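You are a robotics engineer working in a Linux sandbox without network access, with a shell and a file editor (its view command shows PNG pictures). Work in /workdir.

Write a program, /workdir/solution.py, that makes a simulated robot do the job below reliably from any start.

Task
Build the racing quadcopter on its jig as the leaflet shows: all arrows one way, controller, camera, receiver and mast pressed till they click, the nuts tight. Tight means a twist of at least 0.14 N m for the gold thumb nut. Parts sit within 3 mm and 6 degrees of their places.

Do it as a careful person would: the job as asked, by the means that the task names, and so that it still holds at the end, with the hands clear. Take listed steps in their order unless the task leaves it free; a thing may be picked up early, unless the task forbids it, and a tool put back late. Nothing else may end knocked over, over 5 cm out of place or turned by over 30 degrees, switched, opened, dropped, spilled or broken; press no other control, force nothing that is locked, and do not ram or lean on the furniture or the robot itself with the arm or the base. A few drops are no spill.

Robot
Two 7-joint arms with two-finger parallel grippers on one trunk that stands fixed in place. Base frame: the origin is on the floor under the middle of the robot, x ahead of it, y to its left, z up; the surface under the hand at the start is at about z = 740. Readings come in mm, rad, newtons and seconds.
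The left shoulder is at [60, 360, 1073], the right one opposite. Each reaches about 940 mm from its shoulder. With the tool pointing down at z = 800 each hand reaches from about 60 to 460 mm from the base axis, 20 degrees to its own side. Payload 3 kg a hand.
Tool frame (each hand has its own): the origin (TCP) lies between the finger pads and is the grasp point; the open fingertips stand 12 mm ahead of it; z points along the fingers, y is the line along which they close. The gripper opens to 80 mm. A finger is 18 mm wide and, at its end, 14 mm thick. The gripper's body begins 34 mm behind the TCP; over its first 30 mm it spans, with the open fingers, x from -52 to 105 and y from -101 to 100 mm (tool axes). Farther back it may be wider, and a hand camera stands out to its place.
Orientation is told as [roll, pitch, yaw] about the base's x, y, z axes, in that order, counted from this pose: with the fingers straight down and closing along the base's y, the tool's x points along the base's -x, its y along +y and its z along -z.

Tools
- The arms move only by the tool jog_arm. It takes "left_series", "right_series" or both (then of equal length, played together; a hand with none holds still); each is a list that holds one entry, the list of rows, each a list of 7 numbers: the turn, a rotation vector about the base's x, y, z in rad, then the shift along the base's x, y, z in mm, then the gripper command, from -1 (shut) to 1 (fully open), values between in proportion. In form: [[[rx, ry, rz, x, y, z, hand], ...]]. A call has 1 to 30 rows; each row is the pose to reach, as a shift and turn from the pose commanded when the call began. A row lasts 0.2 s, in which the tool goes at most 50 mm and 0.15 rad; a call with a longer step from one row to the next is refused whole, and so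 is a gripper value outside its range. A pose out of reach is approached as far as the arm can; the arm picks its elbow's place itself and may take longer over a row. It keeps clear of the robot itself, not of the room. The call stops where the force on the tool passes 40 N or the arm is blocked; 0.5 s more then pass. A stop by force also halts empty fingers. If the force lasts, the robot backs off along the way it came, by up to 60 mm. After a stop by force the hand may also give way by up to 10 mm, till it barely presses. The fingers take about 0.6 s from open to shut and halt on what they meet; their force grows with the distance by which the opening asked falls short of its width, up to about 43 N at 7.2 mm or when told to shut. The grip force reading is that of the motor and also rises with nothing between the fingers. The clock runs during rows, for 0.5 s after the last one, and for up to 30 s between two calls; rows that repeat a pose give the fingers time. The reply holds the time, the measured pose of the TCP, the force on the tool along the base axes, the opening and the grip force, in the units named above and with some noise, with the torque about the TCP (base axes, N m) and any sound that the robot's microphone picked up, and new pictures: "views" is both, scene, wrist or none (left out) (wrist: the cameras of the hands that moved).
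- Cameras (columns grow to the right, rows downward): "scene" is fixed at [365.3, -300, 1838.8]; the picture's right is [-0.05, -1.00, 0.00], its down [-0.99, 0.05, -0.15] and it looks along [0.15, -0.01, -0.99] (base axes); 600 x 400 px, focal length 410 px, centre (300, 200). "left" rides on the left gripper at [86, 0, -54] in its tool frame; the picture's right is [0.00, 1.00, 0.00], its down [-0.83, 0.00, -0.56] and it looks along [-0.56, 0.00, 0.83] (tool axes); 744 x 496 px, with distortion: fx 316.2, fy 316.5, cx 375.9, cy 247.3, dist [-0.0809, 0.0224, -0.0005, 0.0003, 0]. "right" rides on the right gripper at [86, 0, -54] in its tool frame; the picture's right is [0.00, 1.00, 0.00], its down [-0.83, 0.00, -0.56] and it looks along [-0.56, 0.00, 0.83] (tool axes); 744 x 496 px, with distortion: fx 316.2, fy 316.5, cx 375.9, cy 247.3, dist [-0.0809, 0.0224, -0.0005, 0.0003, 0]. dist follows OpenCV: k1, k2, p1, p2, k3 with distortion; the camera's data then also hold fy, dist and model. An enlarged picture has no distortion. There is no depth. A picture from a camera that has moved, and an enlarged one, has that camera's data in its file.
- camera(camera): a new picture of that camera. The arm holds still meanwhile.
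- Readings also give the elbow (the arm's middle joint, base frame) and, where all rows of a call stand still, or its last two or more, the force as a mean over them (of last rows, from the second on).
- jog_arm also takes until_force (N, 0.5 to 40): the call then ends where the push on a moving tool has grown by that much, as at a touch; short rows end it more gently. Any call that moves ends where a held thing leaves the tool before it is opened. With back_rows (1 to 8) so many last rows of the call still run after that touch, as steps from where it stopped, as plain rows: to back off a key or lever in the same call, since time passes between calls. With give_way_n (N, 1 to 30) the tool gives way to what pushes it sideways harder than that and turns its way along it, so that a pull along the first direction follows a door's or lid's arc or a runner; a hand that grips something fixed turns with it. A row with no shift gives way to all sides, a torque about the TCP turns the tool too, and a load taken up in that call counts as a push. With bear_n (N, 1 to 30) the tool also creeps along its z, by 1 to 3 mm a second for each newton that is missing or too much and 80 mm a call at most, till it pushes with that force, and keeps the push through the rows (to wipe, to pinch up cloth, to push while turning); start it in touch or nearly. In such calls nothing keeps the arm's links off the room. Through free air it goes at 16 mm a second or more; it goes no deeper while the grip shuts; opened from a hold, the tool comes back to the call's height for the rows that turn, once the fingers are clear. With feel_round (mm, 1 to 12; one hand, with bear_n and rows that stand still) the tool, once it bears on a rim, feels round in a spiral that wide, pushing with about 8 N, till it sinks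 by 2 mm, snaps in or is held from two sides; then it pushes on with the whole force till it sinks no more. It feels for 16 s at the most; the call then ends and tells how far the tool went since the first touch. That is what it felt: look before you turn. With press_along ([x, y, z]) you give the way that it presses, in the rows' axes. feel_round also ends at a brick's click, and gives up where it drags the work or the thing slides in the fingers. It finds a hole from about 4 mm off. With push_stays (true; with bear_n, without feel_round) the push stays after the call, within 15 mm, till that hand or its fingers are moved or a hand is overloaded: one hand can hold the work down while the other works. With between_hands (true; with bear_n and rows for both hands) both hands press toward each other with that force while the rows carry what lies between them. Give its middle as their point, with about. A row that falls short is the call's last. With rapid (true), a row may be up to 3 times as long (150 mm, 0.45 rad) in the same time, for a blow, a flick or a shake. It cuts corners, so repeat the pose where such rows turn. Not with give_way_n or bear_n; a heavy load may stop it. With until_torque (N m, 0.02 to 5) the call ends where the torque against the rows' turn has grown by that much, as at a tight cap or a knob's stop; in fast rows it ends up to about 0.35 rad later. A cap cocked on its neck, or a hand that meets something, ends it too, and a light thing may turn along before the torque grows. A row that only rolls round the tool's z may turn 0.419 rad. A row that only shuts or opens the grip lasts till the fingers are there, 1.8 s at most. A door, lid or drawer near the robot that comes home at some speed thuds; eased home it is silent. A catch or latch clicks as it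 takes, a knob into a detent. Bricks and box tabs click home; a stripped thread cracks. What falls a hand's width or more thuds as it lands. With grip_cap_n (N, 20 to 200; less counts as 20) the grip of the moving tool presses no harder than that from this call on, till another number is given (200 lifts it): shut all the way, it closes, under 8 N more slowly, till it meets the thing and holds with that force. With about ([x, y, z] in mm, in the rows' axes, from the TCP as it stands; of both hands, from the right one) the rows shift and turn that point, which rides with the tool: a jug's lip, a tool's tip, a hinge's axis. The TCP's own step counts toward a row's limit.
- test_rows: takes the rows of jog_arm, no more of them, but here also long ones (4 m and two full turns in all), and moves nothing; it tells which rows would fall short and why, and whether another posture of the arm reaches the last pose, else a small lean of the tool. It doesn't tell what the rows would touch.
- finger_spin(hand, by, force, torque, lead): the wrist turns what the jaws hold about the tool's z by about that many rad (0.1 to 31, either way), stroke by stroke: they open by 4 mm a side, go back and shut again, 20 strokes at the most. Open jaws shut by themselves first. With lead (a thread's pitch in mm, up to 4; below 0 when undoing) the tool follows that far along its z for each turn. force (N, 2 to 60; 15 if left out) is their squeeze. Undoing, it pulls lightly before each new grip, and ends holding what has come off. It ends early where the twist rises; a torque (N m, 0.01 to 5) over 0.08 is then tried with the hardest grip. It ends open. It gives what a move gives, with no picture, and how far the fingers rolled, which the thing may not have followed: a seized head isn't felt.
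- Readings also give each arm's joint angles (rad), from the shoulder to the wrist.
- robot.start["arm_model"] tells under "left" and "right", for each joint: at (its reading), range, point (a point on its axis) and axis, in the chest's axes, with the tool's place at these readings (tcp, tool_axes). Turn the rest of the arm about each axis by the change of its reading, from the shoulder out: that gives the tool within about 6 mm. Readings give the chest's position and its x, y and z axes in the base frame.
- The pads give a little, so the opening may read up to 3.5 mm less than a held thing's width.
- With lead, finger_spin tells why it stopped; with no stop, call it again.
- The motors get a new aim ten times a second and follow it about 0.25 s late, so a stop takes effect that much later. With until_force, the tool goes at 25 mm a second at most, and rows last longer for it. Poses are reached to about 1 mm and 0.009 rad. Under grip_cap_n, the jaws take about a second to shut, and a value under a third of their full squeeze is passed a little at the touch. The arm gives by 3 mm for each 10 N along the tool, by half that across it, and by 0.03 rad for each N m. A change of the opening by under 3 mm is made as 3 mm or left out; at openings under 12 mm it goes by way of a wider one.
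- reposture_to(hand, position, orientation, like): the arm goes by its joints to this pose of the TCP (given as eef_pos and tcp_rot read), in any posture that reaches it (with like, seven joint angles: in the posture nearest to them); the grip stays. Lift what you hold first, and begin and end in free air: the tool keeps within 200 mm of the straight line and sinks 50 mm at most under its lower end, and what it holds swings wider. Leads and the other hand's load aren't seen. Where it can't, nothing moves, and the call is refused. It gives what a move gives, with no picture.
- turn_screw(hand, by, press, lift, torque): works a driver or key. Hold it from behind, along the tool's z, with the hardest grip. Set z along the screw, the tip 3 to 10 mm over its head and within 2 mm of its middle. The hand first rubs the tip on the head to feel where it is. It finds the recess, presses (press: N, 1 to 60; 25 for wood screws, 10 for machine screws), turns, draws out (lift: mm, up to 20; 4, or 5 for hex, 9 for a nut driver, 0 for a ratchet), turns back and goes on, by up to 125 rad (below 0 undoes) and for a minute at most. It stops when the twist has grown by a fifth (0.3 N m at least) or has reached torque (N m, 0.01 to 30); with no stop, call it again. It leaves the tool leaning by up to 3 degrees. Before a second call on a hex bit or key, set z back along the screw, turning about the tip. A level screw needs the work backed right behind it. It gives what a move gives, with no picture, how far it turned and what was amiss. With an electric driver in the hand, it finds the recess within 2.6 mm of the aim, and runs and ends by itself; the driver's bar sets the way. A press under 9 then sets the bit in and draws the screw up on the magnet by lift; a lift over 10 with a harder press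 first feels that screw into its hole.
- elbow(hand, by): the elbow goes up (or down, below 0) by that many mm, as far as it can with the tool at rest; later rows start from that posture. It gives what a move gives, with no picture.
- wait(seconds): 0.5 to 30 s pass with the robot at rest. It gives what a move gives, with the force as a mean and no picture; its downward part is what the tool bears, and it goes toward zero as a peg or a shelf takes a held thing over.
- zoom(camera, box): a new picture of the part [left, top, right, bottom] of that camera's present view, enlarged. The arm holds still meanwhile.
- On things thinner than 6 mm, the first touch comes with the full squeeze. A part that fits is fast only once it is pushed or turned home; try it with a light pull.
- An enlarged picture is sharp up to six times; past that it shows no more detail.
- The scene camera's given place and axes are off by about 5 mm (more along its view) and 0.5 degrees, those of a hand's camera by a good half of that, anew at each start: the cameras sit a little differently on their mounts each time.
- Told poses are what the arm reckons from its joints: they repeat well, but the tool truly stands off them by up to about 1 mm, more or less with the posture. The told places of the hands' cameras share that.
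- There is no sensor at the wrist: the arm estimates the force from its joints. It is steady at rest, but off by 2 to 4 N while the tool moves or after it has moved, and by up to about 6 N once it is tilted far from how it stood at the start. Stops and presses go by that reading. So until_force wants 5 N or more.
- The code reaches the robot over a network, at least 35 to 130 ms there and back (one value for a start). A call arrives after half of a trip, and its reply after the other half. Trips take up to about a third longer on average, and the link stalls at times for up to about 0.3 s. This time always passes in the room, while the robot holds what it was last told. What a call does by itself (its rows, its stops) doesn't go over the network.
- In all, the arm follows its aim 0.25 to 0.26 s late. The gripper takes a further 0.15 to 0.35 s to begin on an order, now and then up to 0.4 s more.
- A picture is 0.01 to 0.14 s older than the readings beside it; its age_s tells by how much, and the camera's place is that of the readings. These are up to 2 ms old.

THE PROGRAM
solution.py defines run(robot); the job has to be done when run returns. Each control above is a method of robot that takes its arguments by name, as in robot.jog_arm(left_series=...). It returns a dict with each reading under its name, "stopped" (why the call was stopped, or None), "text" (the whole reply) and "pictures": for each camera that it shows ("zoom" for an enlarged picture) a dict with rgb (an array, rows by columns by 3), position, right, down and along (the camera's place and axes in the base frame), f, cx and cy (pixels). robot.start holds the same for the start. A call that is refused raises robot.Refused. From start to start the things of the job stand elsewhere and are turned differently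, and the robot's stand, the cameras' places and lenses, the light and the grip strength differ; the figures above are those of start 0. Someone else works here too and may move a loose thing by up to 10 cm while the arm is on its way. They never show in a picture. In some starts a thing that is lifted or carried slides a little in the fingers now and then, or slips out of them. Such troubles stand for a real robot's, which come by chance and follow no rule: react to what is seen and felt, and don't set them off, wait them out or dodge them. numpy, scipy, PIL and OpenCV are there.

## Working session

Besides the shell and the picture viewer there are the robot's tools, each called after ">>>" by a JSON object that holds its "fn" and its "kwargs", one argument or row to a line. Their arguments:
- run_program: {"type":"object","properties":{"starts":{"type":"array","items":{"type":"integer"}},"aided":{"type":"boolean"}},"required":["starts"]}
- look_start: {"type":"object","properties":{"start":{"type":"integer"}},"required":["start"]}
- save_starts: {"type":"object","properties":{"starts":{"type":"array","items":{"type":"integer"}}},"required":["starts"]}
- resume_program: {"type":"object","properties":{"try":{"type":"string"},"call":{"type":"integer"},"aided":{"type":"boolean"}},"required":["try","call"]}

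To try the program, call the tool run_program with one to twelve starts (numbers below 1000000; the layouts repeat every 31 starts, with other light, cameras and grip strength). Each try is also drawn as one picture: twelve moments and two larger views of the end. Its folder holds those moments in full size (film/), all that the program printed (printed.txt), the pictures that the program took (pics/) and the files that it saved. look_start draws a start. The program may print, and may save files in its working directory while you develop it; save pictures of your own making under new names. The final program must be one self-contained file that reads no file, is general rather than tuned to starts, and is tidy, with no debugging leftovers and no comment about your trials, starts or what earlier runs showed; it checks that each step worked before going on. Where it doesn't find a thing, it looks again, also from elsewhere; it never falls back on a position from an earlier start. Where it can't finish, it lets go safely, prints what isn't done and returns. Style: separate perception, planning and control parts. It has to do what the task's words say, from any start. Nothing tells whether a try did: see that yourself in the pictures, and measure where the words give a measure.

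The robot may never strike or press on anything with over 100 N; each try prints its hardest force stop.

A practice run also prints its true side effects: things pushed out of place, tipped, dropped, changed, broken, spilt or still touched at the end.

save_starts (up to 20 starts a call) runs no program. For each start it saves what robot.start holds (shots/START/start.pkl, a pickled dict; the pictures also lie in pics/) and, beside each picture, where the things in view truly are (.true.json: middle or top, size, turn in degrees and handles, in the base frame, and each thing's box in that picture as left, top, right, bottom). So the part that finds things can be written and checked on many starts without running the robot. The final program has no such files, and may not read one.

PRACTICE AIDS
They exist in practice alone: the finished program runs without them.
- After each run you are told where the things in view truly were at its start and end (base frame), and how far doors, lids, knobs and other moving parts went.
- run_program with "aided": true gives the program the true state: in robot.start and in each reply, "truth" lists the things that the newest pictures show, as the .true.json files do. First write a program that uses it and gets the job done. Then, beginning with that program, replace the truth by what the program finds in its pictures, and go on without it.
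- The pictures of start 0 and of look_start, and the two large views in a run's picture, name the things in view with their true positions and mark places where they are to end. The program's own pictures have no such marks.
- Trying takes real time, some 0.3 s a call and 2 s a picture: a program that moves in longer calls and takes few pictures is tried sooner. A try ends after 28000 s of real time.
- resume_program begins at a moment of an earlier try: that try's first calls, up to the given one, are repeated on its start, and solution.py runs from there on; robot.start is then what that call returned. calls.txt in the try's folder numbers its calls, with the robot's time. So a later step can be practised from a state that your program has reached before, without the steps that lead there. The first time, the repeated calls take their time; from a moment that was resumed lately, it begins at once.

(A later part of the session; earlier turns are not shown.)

```bash
cd /workdir; ls; wc -l src/*.py; cat solution.py; cat dev.py; ls runs | tail -15
```

```text
__pycache__
bak
dev.py
devlog.py
pics
runs
shots
solution.py
src
start0
tmp
worlds
xlib.py
   275 src/a_geometry.py
   192 src/b_models.py
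   144 src/c_world.py
   239 src/d_vision.py
   388 src/e_detect.py
   190 src/f_sense.py
    82 src/g_arm.py
   137 src/h_route.py
   203 src/i_grasp.py
   171 src/j_tactics.py
   126 src/k_hand.py
   225 src/l_rig.py
   314 src/m_job.py
  2686 total
exec(open('/workdir/dev.py').read())
SPINS=0
import os
if os.getcwd().endswith('start93'): OFFSET=(1.3,-1.6)
import glob,pickle,time,sys
sys.path.insert(0,'/workdir')
for f_ in sorted(glob.glob('/workdir/src/[a-y]_*.py')): exec(compile(open(f_).read(),f_,'exec'))
np.set_printoptions(suppress=True,precision=2,linewidth=170)
import devlog; log=devlog.Log(); LIMIT=99; SPINS=6; OFFSET=(0,0)
cv2.setNumThreads(1)
020_start67
020_start69
020_start72
021_start101
021_start102
021_start105
021_start106
021_start107
021_start108
021_start109
021_start110
021_start93
021_start95
021_start96
021_start99
```

```bash
cd /workdir; cat src/a_geometry.py src/b_models.py
```

```text
import contextlib
import copy
import functools
import itertools
import math
from collections import Counter, namedtuple

import cv2
import numpy as np
from scipy.ndimage import distance_transform_edt
from scipy.sparse.csgraph import dijkstra
from scipy.spatial import ConvexHull
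from scipy.spatial.transform import Rotation

# =====================================================================================
# Geometry (mm and rad; a pose is a 4 x 4 matrix)
# =====================================================================================

DEG = np.pi / 180
UP = np.array([0.0, 0.0, 1.0])


def shift(x=0.0, y=0.0, z=0.0):
    pose = np.eye(4)
    pose[:3, 3] = x, y, z
    return pose


def turn(x=0.0, y=0.0, z=0.0):
    """The pose of a rotation vector."""
    pose = np.eye(4)
    pose[:3, :3] = cv2.Rodrigues(np.array([x, y, z], float))[0]
    return pose


def motion(step):
    """The pose of six numbers: a shift, then a rotation vector."""
    pose = turn(*step[3:6])
    pose[:3, 3] = step[:3]
    return pose


def flat(x, y, z, yaw):
    return motion([x, y, z, 0, 0, yaw])


def inverse(pose):
    back = np.eye(4)
    back[:3, :3] = pose[:3, :3].T
    back[:3, 3] = -pose[:3, :3].T @ pose[:3, 3]
    return back


def apply(pose, points):
    return np.asarray(points, float) @ pose[:3, :3].T + pose[:3, 3]


def placed(poses, points):
    """The points in each of many poses."""
    return (poses[:, :3, :3] @ points.T + poses[:, :3, 3:]).transpose(0, 2, 1)


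def raised(pose, height):
    return shift(z=height) @ pose


def moved(pose, step):
    """The pose shifted, and turned about its own origin, along the base's axes."""
    result = turn(*step[3:6]) @ pose
    result[:3, 3] = pose[:3, 3] + step[:3]
    return result


def step_between(start, end):
    """The step for which moved(start, step) is end."""
    spin = Rotation.from_matrix(end[:3, :3] @ start[:3, :3].T).as_rotvec()
    return np.r_[end[:3, 3] - start[:3, 3], spin]


def yaw_of(pose):
    return np.arctan2(pose[1, 0], pose[0, 0])


def heading_of(tool):
    """How far a tool that points down is turned about the upright."""
    return np.arctan2(-tool[0, 1], tool[1, 1])


def tilt_of(pose):
    return np.arccos(np.clip(pose[2, 2], -1, 1))


def wrap(angle):
    return (angle + np.pi) % (2 * np.pi) - np.pi


def norm(vectors):
    vectors = np.asarray(vectors, float)
    return np.sqrt(np.einsum("...k,...k->...", vectors, vectors))


def unit(vectors):
    return vectors / (norm(vectors)[..., None] + 1e-12)


def cross(a, b):
    """The cross product; quicker than numpy's on small arrays."""
    a, b = np.asarray(a).T, np.asarray(b).T
    return np.array([a[1] * b[2] - a[2] * b[1], a[2] * b[0] - a[0] * b[2], a[0] * b[1] - a[1] * b[0]]).T


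def circle(x, y, radius, corners=None):
    angles = np.linspace(0, 2 * np.pi, corners or (24 if radius < 5.5 else 40), endpoint=False)
    return np.c_[x + radius * np.cos(angles), y + radius * np.sin(angles)]


def mirrored(half):
    """A closed outline from its half on the +y side."""
    return np.array(list(half) + [(x, -y) for x, y in half[::-1] if y != 0], float)


def at_height(outline, z):
    return np.c_[outline, np.full(len(outline), float(z))]


def prism(outline, low, high):
    return np.vstack([at_height(outline, low), at_height(outline, high)])


def box(x0, x1, y0, y1, z0, z1):
    return np.array(list(itertools.product((x0, x1), (y0, y1), (z0, z1))), float)


def lathe(x, y, *profile):
    """An upright round solid from its (radius, height) pairs."""
    corners = len(circle(0, 0, profile[0][0]))
    return np.vstack([at_height(circle(x, y, radius, corners), z) for radius, z in profile])


def cylinder(x, y, radius, low, high):
    return lathe(x, y, (radius, low), (radius, high))


def rod(start, end, radius):
    start, end = np.array(start, float), np.array(end, float)
    way = unit(end - start)
    side = unit(np.cross(way, UP))
    ring = circle(0, 0, radius) @ np.array([side, np.cross(way, side)])
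    return np.vstack([start + ring, end + ring])


def rounded_box(x0, x1, y0, y1, z0, z1, radius):
    ball = unit(np.array([p for p in itertools.product((0, 0.45, 1), repeat=3) if max(p) == 1]))
    inner = box(x0 + radius, x1 - radius, y0 + radius, y1 - radius, z0 + radius, z1 - radius)
    return np.vstack([corner + radius * ball * out for corner, out in zip(inner, box(-1, 1, -1, 1, -1, 1))])


class Solid:
    """A convex solid, as its bounding planes."""

    def __init__(self, corners):
        self.corners = corners
        self.hull = ConvexHull(corners)
        self.planes = np.unique(self.hull.equations.round(4), axis=0)
        self.middle = (corners.min(0) + corners.max(0)) / 2
        self.radius = norm(corners - self.middle).max()
        self.rims = corners
        if len(corners) <= 16:
            pairs = corners[np.array(list(itertools.combinations(range(len(corners)), 2)))]
            self.rims = np.vstack([corners] + [pairs[:, 0] + share * (pairs[:, 1] - pairs[:, 0]) for share in (0.3, 0.7)])

    def gaps(self, points):
        """A lower bound of each point's distance; below zero inside."""
        return (points @ self.planes[:, :3].T + self.planes[:, 3]).max(1)

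    def skin(self, spacing):
        """Points all over the solid's surface, about that far apart."""
        points = [self.corners]
        for a, b, c in self.corners[self.hull.simplices]:
            count = int(max(norm(a - b), norm(b - c), norm(c - a)) / spacing * 2) + 1
            u, v = np.array([(i, j) for i in range(count + 1) for j in range(count + 1 - i)]).T[..., None] / count
            points.append(a + u * (b - a) + v * (c - a))
        points = np.vstack(points)
        return points[np.unique(np.round(points / spacing), axis=0, return_index=True)[1]]

    def heights(self, pose, places):
        """How low and how high the solid, in that pose, reaches over each place; low is above high beside it."""
        normals = self.planes[:, :3] @ pose[:3, :3].T
        room = (normals @ pose[:3, 3] - self.planes[:, 3]) - places @ normals[:, :2].T
        rise = np.where(np.abs(normals[:, 2]) < 1e-4, 1e-4, normals[:, 2])
        return (room[:, rise < 0] / rise[rise < 0]).max(1), (room[:, rise > 0] / rise[rise > 0]).min(1)

    def hides(self, points, eye, grown):
        """Which points the solid, grown by that much, hides from the eye."""
        rays = eye - points
        share = np.clip(((self.middle - points) * rays).sum(1) / (rays * rays).sum(1), 0, 1)
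        hidden = norm(points + share[:, None] * rays - self.middle) < self.radius + max(grown, 0)
        if hidden.any():
            height = points[hidden] @ self.planes[:, :3].T + self.planes[:, 3] - grown
            slope = rays[hidden] @ self.planes[:, :3].T
            cut = -height / np.where(np.abs(slope) < 1e-9, 1e-9, slope)
            enter = np.where(slope <= -1e-9, cut, 0).max(1)
            leave = np.where(slope > -1e-9, cut, 1).min(1)
            hidden[hidden] = np.maximum(enter, 0) < leave
        return hidden


class Shape:
    """A rigid thing: convex solids, and outlines (holes, prints) that face up in its own frame.

    Both come as (colour, corners); the colour is None where it tells nothing.
    """

    def __init__(self, solids, marks=(), spacing=1.0):
        self.colours = [colour for colour, _ in solids]
        self.solids = [Solid(corners) for _, corners in solids]
        self.marks = list(marks)
        self.corners = np.vstack([corners for _, corners in list(solids) + self.marks])
        ends, sides, first = [], [], 0
        for solid in self.solids:
            normals = solid.hull.equations[:, :3]
            for face, (triangle, others) in enumerate(zip(solid.hull.simplices, solid.hull.neighbors)):
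                for k, other in enumerate(others):
                    if face < other and normals[face] @ normals[other] < 0.99999:
                        ends.append(first + np.delete(triangle, k))
                        sides.append((normals[face], normals[other]))
            first += len(solid.corners)
        for _, mark in marks:
            ends += [first + np.array([k, (k + 1) % len(mark)]) for k in range(len(mark))]
            sides += [(UP, UP)] * len(mark)
            first += len(mark)
        ends, sides = np.array(ends), np.array(sides)
        lengths = norm(self.corners[ends[:, 1]] - self.corners[ends[:, 0]])
        counts = np.maximum(1, np.round(lengths / spacing)).astype(int)
        edge = np.repeat(np.arange(len(ends)), counts)
        self.ends, self.sides, self.lengths = ends[edge], sides[edge], (lengths / counts)[edge]
        self.share = np.concatenate([(np.arange(n) + 0.5) / n for n in counts])[:, None]
        start, end = self.corners[self.ends[:, 0]], self.corners[self.ends[:, 1]]
        self.points, self.tangents = start + self.share * (end - start), unit(end - start)
        bend = (self.sides[:, 0] * self.sides[:, 1]).sum(1)
        self.sharp = (bend < 0.5) | (bend == 1)
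        self.middle = (self.corners.min(0) + self.corners.max(0)) / 2
        self.radius = norm(self.corners - self.middle).max()

    def hides(self, points, eye, grown=-0.05):
        hidden = np.zeros(len(points), bool)
        for solid in self.solids:
            hidden[~hidden] = solid.hides(points[~hidden], eye, grown)
        return hidden

    def edges_seen(self, eye, most):
        """Indices of up to so many edge points that show from the eye (given in the shape's frame)."""
        facing = np.einsum("nkj,nj->nk", self.sides, eye - self.points) > 0
        seen = np.flatnonzero((facing[:, 0] != facing[:, 1]) | (facing[:, 0] & self.sharp))
        run = np.cumsum(self.lengths[seen])
        seen = seen[np.unique(np.searchsorted(run, np.linspace(0, run[-1], most, endpoint=False)))]
        return seen[~self.hides(self.points[seen], eye)]

    def gaps(self, points):
        return np.min([solid.gaps(points) for solid in self.solids], axis=0)

    def relief(self, pose, pitch=1.0):
        """The shape from above, on a grid: its first cell, and each cell's top, solid (or -1) and that solid's foot."""
        corners = apply(pose, self.corners)[:, :2] / pitch
        first = np.floor(corners.min(0)).astype(int) - 1
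        size = np.ceil(corners.max(0)).astype(int) + 2 - first
        top, foot, owner = np.full(size, -np.inf, np.float32), np.zeros(size, np.float32), np.full(size, -1)
        for index, solid in enumerate(self.solids):
            span = apply(pose, solid.corners)[:, :2] / pitch - first
            cells = np.mgrid[tuple(slice(int(a), int(b) + 2) for a, b in zip(span.min(0), span.max(0)))].reshape(2, -1)
            low, high = solid.heights(pose, (cells.T + first) * pitch)
            above = (low <= high) & (high > top[tuple(cells)])
            cells = tuple(cells[:, above])
            top[cells], foot[cells], owner[cells] = high[above], low[above], index
        return first, top, owner, foot
# =====================================================================================
# The kit. A part's frame has its origin on the underside, x along the arrow and z up.
# =====================================================================================

def arrow(x, length, z):
    half = [(x - length / 2, 0.13 * length), (x, 0.13 * length), (x, 0.35 * length), (x + length / 2, 0)]
    return at_height(mirrored(half), z)


def hole(x, y, radius, z):
    return None, at_height(circle(x, y, radius), z)


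def pin(x, y, radius, low, high, bevel, run=None):
    return lathe(x, y, (radius, low), (radius, high - (run or bevel)), (radius - bevel, high))


def four(x, y):
    return [(x, y), (x, -y), (-x, y), (-x, -y)]


def block(half_x, half_y, bevel, low, high):
    half = [(-half_x, half_y - bevel), (bevel - half_x, half_y), (half_x - bevel, half_y), (half_x, half_y - bevel)]
    return prism(mirrored(half), low, high)


def motor_arm(colour):
    """The origin is at the hole for the stud, and the motor lies along x."""
    return Shape([(colour, prism(mirrored([(-21, 5), (-8, 8.5), (84, 7.1)]), 0, 5)),
                  (colour, cylinder(96, 0, 15.5, 0, 5)), (colour, rounded_box(34, 60, -5.8, 5.8, 3, 10, 1.2)),
                  ("black", box(60, 83, -3.9, 3.9, 4, 6.6)), (None, cylinder(96, 0, 12, 5, 10)),
                  ("black", pin(96, 0, 13.9, 10, 24, 0.8)), (None, pin(96, 0, 2.5, 24, 34, 0.5))],
                 [hole(0, 0, 2.7, 5), hole(-15, 0, 1.75, 5)] + [hole(96 + x, y, 2.55, 24) for x, y in circle(0, 0, 8.5, 6)])


STUDS = four(40, 22)
POSTS = four(15.25, 15.25)
PLATE = prism(mirrored([(-75, 18), (-52, 29), (52, 29), (80, 14)]), 0, 3)
BOARD = mirrored([(-20.5, 16.5), (-19.33, 19.33), (-16.5, 20.5), (16.5, 20.5), (19.33, 19.33), (20.5, 16.5)])
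STUD_HOLES = [hole(x, y, 2.8, 3) for x, y in STUDS]

SHAPES = {
    "jig": Shape(
        [("wood", box(-124.3, 124.3, -106.3, 106.3, 0, 6)), (None, box(-71.75, 74.65, -19.8, 19.8, 6, 17.6)),
         (None, pin(-63, 0, 4.9, 17.6, 24.9, 0.8)), (None, pin(65.9, 0, 3, 17.6, 24.9, 0.8))]
        + [(None, cylinder(x, y, 11.75, 6, 20.6)) for x, y in four(107.5, 89.6)],
        [("orange", arrow(99.8, 35.8, 6))], spacing=2),
    "rack": Shape(
        [("wood", box(-130, 130, -57.5, 57.5, 0, 5))]
        + [("wood", box(-130, 130, y - 4, y + 4, 5, 15)) for y in (-39.5, 39.5)], spacing=3),
    "peg strip": Shape(
        [("wood", box(-80, 80, -16, 16, 0, 5.5))] + [(None, cylinder(x, 0, 2.2, 5.5, 16)) for x in (-60, -20, 20, 60)],
        spacing=2),
    "leaflet": Shape(
        [("white", np.array([(x, y, z) for y in (-210, 210) for x, z in ((0, 0), (131, 266.5), (132, 266), (1, 0))])),
         (None, np.array([(x, y, z) for y in (-209, 209) for x, z in ((2, 0), (62, 120), (165, 0))]))], spacing=5),
    "bottom plate": Shape(
        [("black", PLATE)] + [(None, pin(x, y, 2.5, 3, 52.4, 1, 1.2)) for x, y in STUDS]
        + [(None, pin(x, y, 1.4, 3, 7.6, 0.5)) for x, y in four(29.39, 11.39)],
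        [("orange", arrow(0, 32.2, 3.15)), hole(-63, 0, 5.25, 3), hole(66, 0, 3.25, 3)]),
    "orange arm": motor_arm("orange"),
    "white arm": motor_arm("white"),
    "deck plate": Shape(
        [("grey", PLATE)] + [(None, pin(x, y, 1.5, 3, 22.4, 0.6, 1.2)) for x, y in POSTS]
        + [(None, pin(x, 0, radius, 3, 8, 0.6)) for x, radius in ((-64, 2.5), (-53.5, 1.5), (56, 2.5), (66.5, 1.5))],
        [("orange", arrow(31, 14.1, 3.1)), ("black", at_height(mirrored([(-11.5, 11.5), (11.5, 11.5)]), 3.2))]
        + STUD_HOLES),
    "power board": Shape(
        [("blue", prism(BOARD, 0, 9)), ("black", rod((-25, -9, 4.5), (-25, 9, 4.5), 4.35))],
        [("white", arrow(0, 20.1, 9)), ("black", at_height([(-9, -15), (9, -15), (9, -19), (-9, -19)], 9))]
        + [hole(x, y, 1.9, 9) for x, y in POSTS]),
    "controller": Shape(
        [("red", prism(BOARD, 4.3, 10)), ("black", prism(BOARD, 0, 4.3))],
        [("white", arrow(0, 20.1, 10))] + [hole(x, y, 1.9, 10) for x, y in POSTS]),
    "receiver": Shape(
        [("green", rounded_box(-10.9, 10.9, -9.4, 9.4, 6.4, 16, 1.4)), ("green", block(10.7, 9.2, 0.8, 0, 6.4))]
        + [("black", rod((-10.9, 5.2 * side, 11.7), (-26.8, 10.9 * side, 15.4), 1.3)) for side in (1, -1)]),
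    "camera": Shape(
        [("yellow", rounded_box(-11, 11, -9.5, 9.5, 5.5, 24, 2.1)), ("yellow", block(10.9, 9.4, 1.2, 0, 5.5)),
         ("black", apply(shift(0, 0, 14.5) @ turn(0, np.pi / 2, 0), pin(0, 0, 6.9, 11, 20, 1)))]),
    "standoff": Shape([("purple", cylinder(0, 0, 6, 0, 30))], [hole(0, 0, 2.9, 30)]),
    "top plate": Shape(
        [("black", PLATE), (None, pin(0, 0, 4, 3, 12.2, 1))], [("orange", arrow(64, 22.2, 3.1))] + STUD_HOLES),
    "nut": Shape([("yellow", cylinder(0, 0, 10.1, 2.1, 12)), (None, cylinder(0, 0, 7.2, 0, 2.1))], [hole(0, 0, 2.7, 12)]),
    "mast": Shape(
        [("white", lathe(0, 0, (19, 36), (19, 41), (18.6, 42.5), (17.5, 43.6), (16, 44))),
         ("black", cylinder(0, 0, 14, 0, 9.5)), ("black", cylinder(0, 0, 8.6, 9.5, 12.2)),
         ("black", cylinder(0, 0, 4, 12.2, 36))]),
}

ROUND = ("standoff", "nut", "mast")
SIDES = [(0, 1, 0), (0, -1, 0)]
FALLEN = {  # the directions, in a part's frame, that can point down when it does not stand upright
    "bottom plate": [(0, 0, 1), (0, 1, 0.09), (0, -1, 0.09)], "deck plate": [(0, 0.25, 1), (0, -0.25, 1)],
    "top plate": [(0, 0.2, 1), (0, -0.2, 1)], "orange arm": [(-0.07, 1, 0.08), (-0.07, -1, 0.08)],
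    "white arm": [(-0.07, 1, 0.08), (-0.07, -1, 0.08)], "power board": [(0, 0, 1), (1, 0, 0)] + SIDES,
    "controller": [(0, 0, 1), (1, 0, 0), (-1, 0, 0)] + SIDES, "receiver": SIDES + [(0, 0, 1), (1, 0, 0)],
    "camera": SIDES + [(0, 0, 1), (-1, 0, 0)], "standoff": [(0, 1, 0)], "nut": [(0, 0, 1), (0, 1, 0)],
    "mast": [(0, 1, -0.14), (0, 0, 1)]}


@functools.cache
def rests(kind):
    """The poses in which a thing can lie on a level top, its middle over the origin; upright comes first."""
    shape, poses = SHAPES[kind], []
    for down in unit(np.array([-UP] + FALLEN.get(kind, []), float)):
        axis = np.cross(down, -UP)
        pose = turn(*(unit(axis) if axis.any() else np.array([1.0, 0, 0])) * np.arccos(-down[2]))
        middle = apply(pose, shape.middle)
        poses.append(shift(-middle[0], -middle[1], -apply(pose, shape.corners)[:, 2].min()) @ pose)
    return poses


def rest_of(kind, pose):
    """The number of the rest that this pose is nearest to."""
    if kind in ROUND:
        return int(np.argmin([abs(rest[2, 2] - pose[2, 2]) for rest in rests(kind)]))
    return int(np.argmax([rest[2, :3] @ pose[2, :3] for rest in rests(kind)]))


TOOL_DOWN = np.diag([-1.0, 1.0, -1.0, 1.0])
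FULLY_OPEN = 80.0


def finger_solids(width):
    """The two fingers, that far apart, in the tool's frame: pads, tips and their slanted stems."""
    side = [(-8.55, -5.3), (8.55, -5.3), (8.55, 9.85), (6.2, 12), (-6.2, 12), (-8.55, 9.85)]
    stem = [(8.55, 8.1, -5.3), (8.55, 15.6, -5.3), (10.6, 25.05, -22.5), (10.6, 17.4, -22.5)]
    finger = [np.array([(x, y, z) for x, z in side for y in faces]) for faces in ((-0.1, 9.45), (9.45, 14.3))]
    finger.append(np.array([(sign * x, y, z) for sign in (1, -1) for x, y, z in stem]))
    return [apply(turn(z=angle) @ shift(y=width / 2), solid) for angle in (0, np.pi) for solid in finger]


def palm_solids(width):
    """The rest of the hand: the fingers' roots, the body, the box and the camera on it, and the flange."""
    roots = [apply(turn(z=angle) @ shift(y=width / 2), box(-10.6, 10.6, 11, 26, -34, -22.5)) for angle in (0, np.pi)]
    body = np.vstack([box(-21, 21, -101, 101, -36, -34), box(-32, 32, -104, 104, -100, -60)])
    return roots + [body, box(-53, -26, -16, 16, -84, -46), box(26, 106, -22, 22, -85, -58),
                    box(72, 106, -16, 16, -60, -43), cylinder(0, 0, 48, -160, -88)]


@functools.lru_cache(maxsize=8)
def hand_shape(width):
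    return Shape([(None, solid) for solid in finger_solids(width) + palm_solids(width)[:3]], spacing=50)


# A seat: where a part belongs in the jig's frame, how far above that its holes meet the pins, and how it is made fast.
Seat = namedtuple("Seat", "kind pose entry fastening", defaults=[None])
ARM_SEATS = [Seat("orange arm" if x > 0 else "white arm", flat(x, y, 21, np.arctan2(np.sign(y), np.sign(x))), 49.4)
             for x, y in STUDS]
SEATS = ([Seat("bottom plate", shift(z=18), 7)] + ARM_SEATS
         + [Seat("deck plate", shift(z=26), 44.4), Seat("power board", shift(z=30), 18.4),
            Seat("controller", shift(z=39.1), 9.3, "click"), Seat("receiver", shift(-59, 0, 29), 5, "click"),
            Seat("camera", shift(61, 0, 29), 5, "click")]
         + [Seat("standoff", shift(x, y, 29), 41.4) for x, y in STUDS] + [Seat("top plate", shift(z=59), 11.4)]
         + [Seat("nut", shift(x, y, 62), 8.4, "thread") for x, y in STUDS] + [Seat("mast", shift(z=62), 9.2, "click")])
KIT = Counter(seat.kind for seat in SEATS)

# A pinch: a point between two faces, the line across them (None if the part is round there), their distance,
# how far past the point the fingertips should and must reach, and a cost. Those under 1 are firm enough for fitting.
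# In a skew pinch the pads do not lie flat on faces, so the part may turn between them.
Pinch = namedtuple("Pinch", "point axis width sink least cost skew", defaults=[False])
ALONG, ACROSS = (1, 0, 0), (0, 1, 0)


def edge_pinches(*places):
    return [Pinch((x, 0, 1.5), ACROSS, 58, 4, 0.8, abs(x) / 40) for x in places]


ARM_PINCHES = [Pinch((x, 0, 2.5), ACROSS, width, 4, 1, cost) for x, width, cost in
               ((46, 15.4, 0), (30, 15.8, 0.5), (62, 14.9, 0.6))] + [Pinch((96, 0, 17), None, 27.8, 5, 2, 2)]
BOARD_PINCHES = [Pinch((0, 0, 5), ACROSS, 41, 4, 1, 0), Pinch((0, 0, 5), (0, 0, 1), 10, 5, 1, 2)] + [
    Pinch((0, 0, 5), (1, y, 0), 54.7, 4, 1, 3) for y in (1, -1)]
PINCHES = {
    "bottom plate": edge_pinches(0, 9, -9) + [Pinch((x, 0, 42), ACROSS, 49, 6, 2, 2) for x in (40, -40)]
    + [Pinch((x, y, 40), None, 5, 6, 3, 4) for x, y in STUDS],
    "deck plate": edge_pinches(0, 10, -10, 25, -25) + [Pinch((0, 0, 14), (1, y, 0), 46.1, 5, 2, 3) for y in (1, -1)]
    + [Pinch((0, y, 14), ALONG, 33.5, 5, 2, 2.5) for y in (15.25, -15.25)]
    + [Pinch((x, 0, 14), ACROSS, 33.5, 5, 2, 2.5) for x in (15.25, -15.25)],
    "top plate": edge_pinches(0, 12, -12, 25, -25, 38, -38) + [Pinch((0, 0, 8), None, 8, 4, 2, 2.5)],
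    "orange arm": ARM_PINCHES, "white arm": ARM_PINCHES,
    "power board": BOARD_PINCHES + [Pinch((-4.4, 0, 4.5), ALONG, 49.9, 4, 2, 1.5)],
    "controller": BOARD_PINCHES + [Pinch((0, 0, 5), ALONG, 41, 4, 1, 0.2)],
    "receiver": [Pinch((0, 0, 9), ACROSS, 18.8, 5, 2, 0), Pinch((0, 0, 8), (0, 0, 1), 16, 5, 2, 1)],
    "camera": [Pinch((0, 0, 14.5), ACROSS, 19, 5, 2, 0), Pinch((4.5, 0, 14.5), ALONG, 31, 8, 3, 1),
               Pinch((0, 0, 12), (0, 0, 1), 24, 6, 2, 1)],
    "standoff": [Pinch((0, 0, 24), None, 12, 5, 2.5, 0), Pinch((0, 0, 6), None, 12, 5, 2.5, 1),
                 Pinch((0, 0, 15), (0, 0, 1), 30, 5, 2.5, 1)],
    "nut": [Pinch((0, 0, 7), None, 20.2, 4.5, 2, 0), Pinch((0, 0, 6), (0, 0, 1), 12, 5, 2.5, 1)],
    "mast": [Pinch((0, 0, 38.5), None, 38, 6, 2.5, 0), Pinch((0, 0, 5), None, 28, 5, 2.5, 1.5),
             Pinch((0, 0, 22), (0, 0, 1), 44, 5, 2.5, 2)],
}
```

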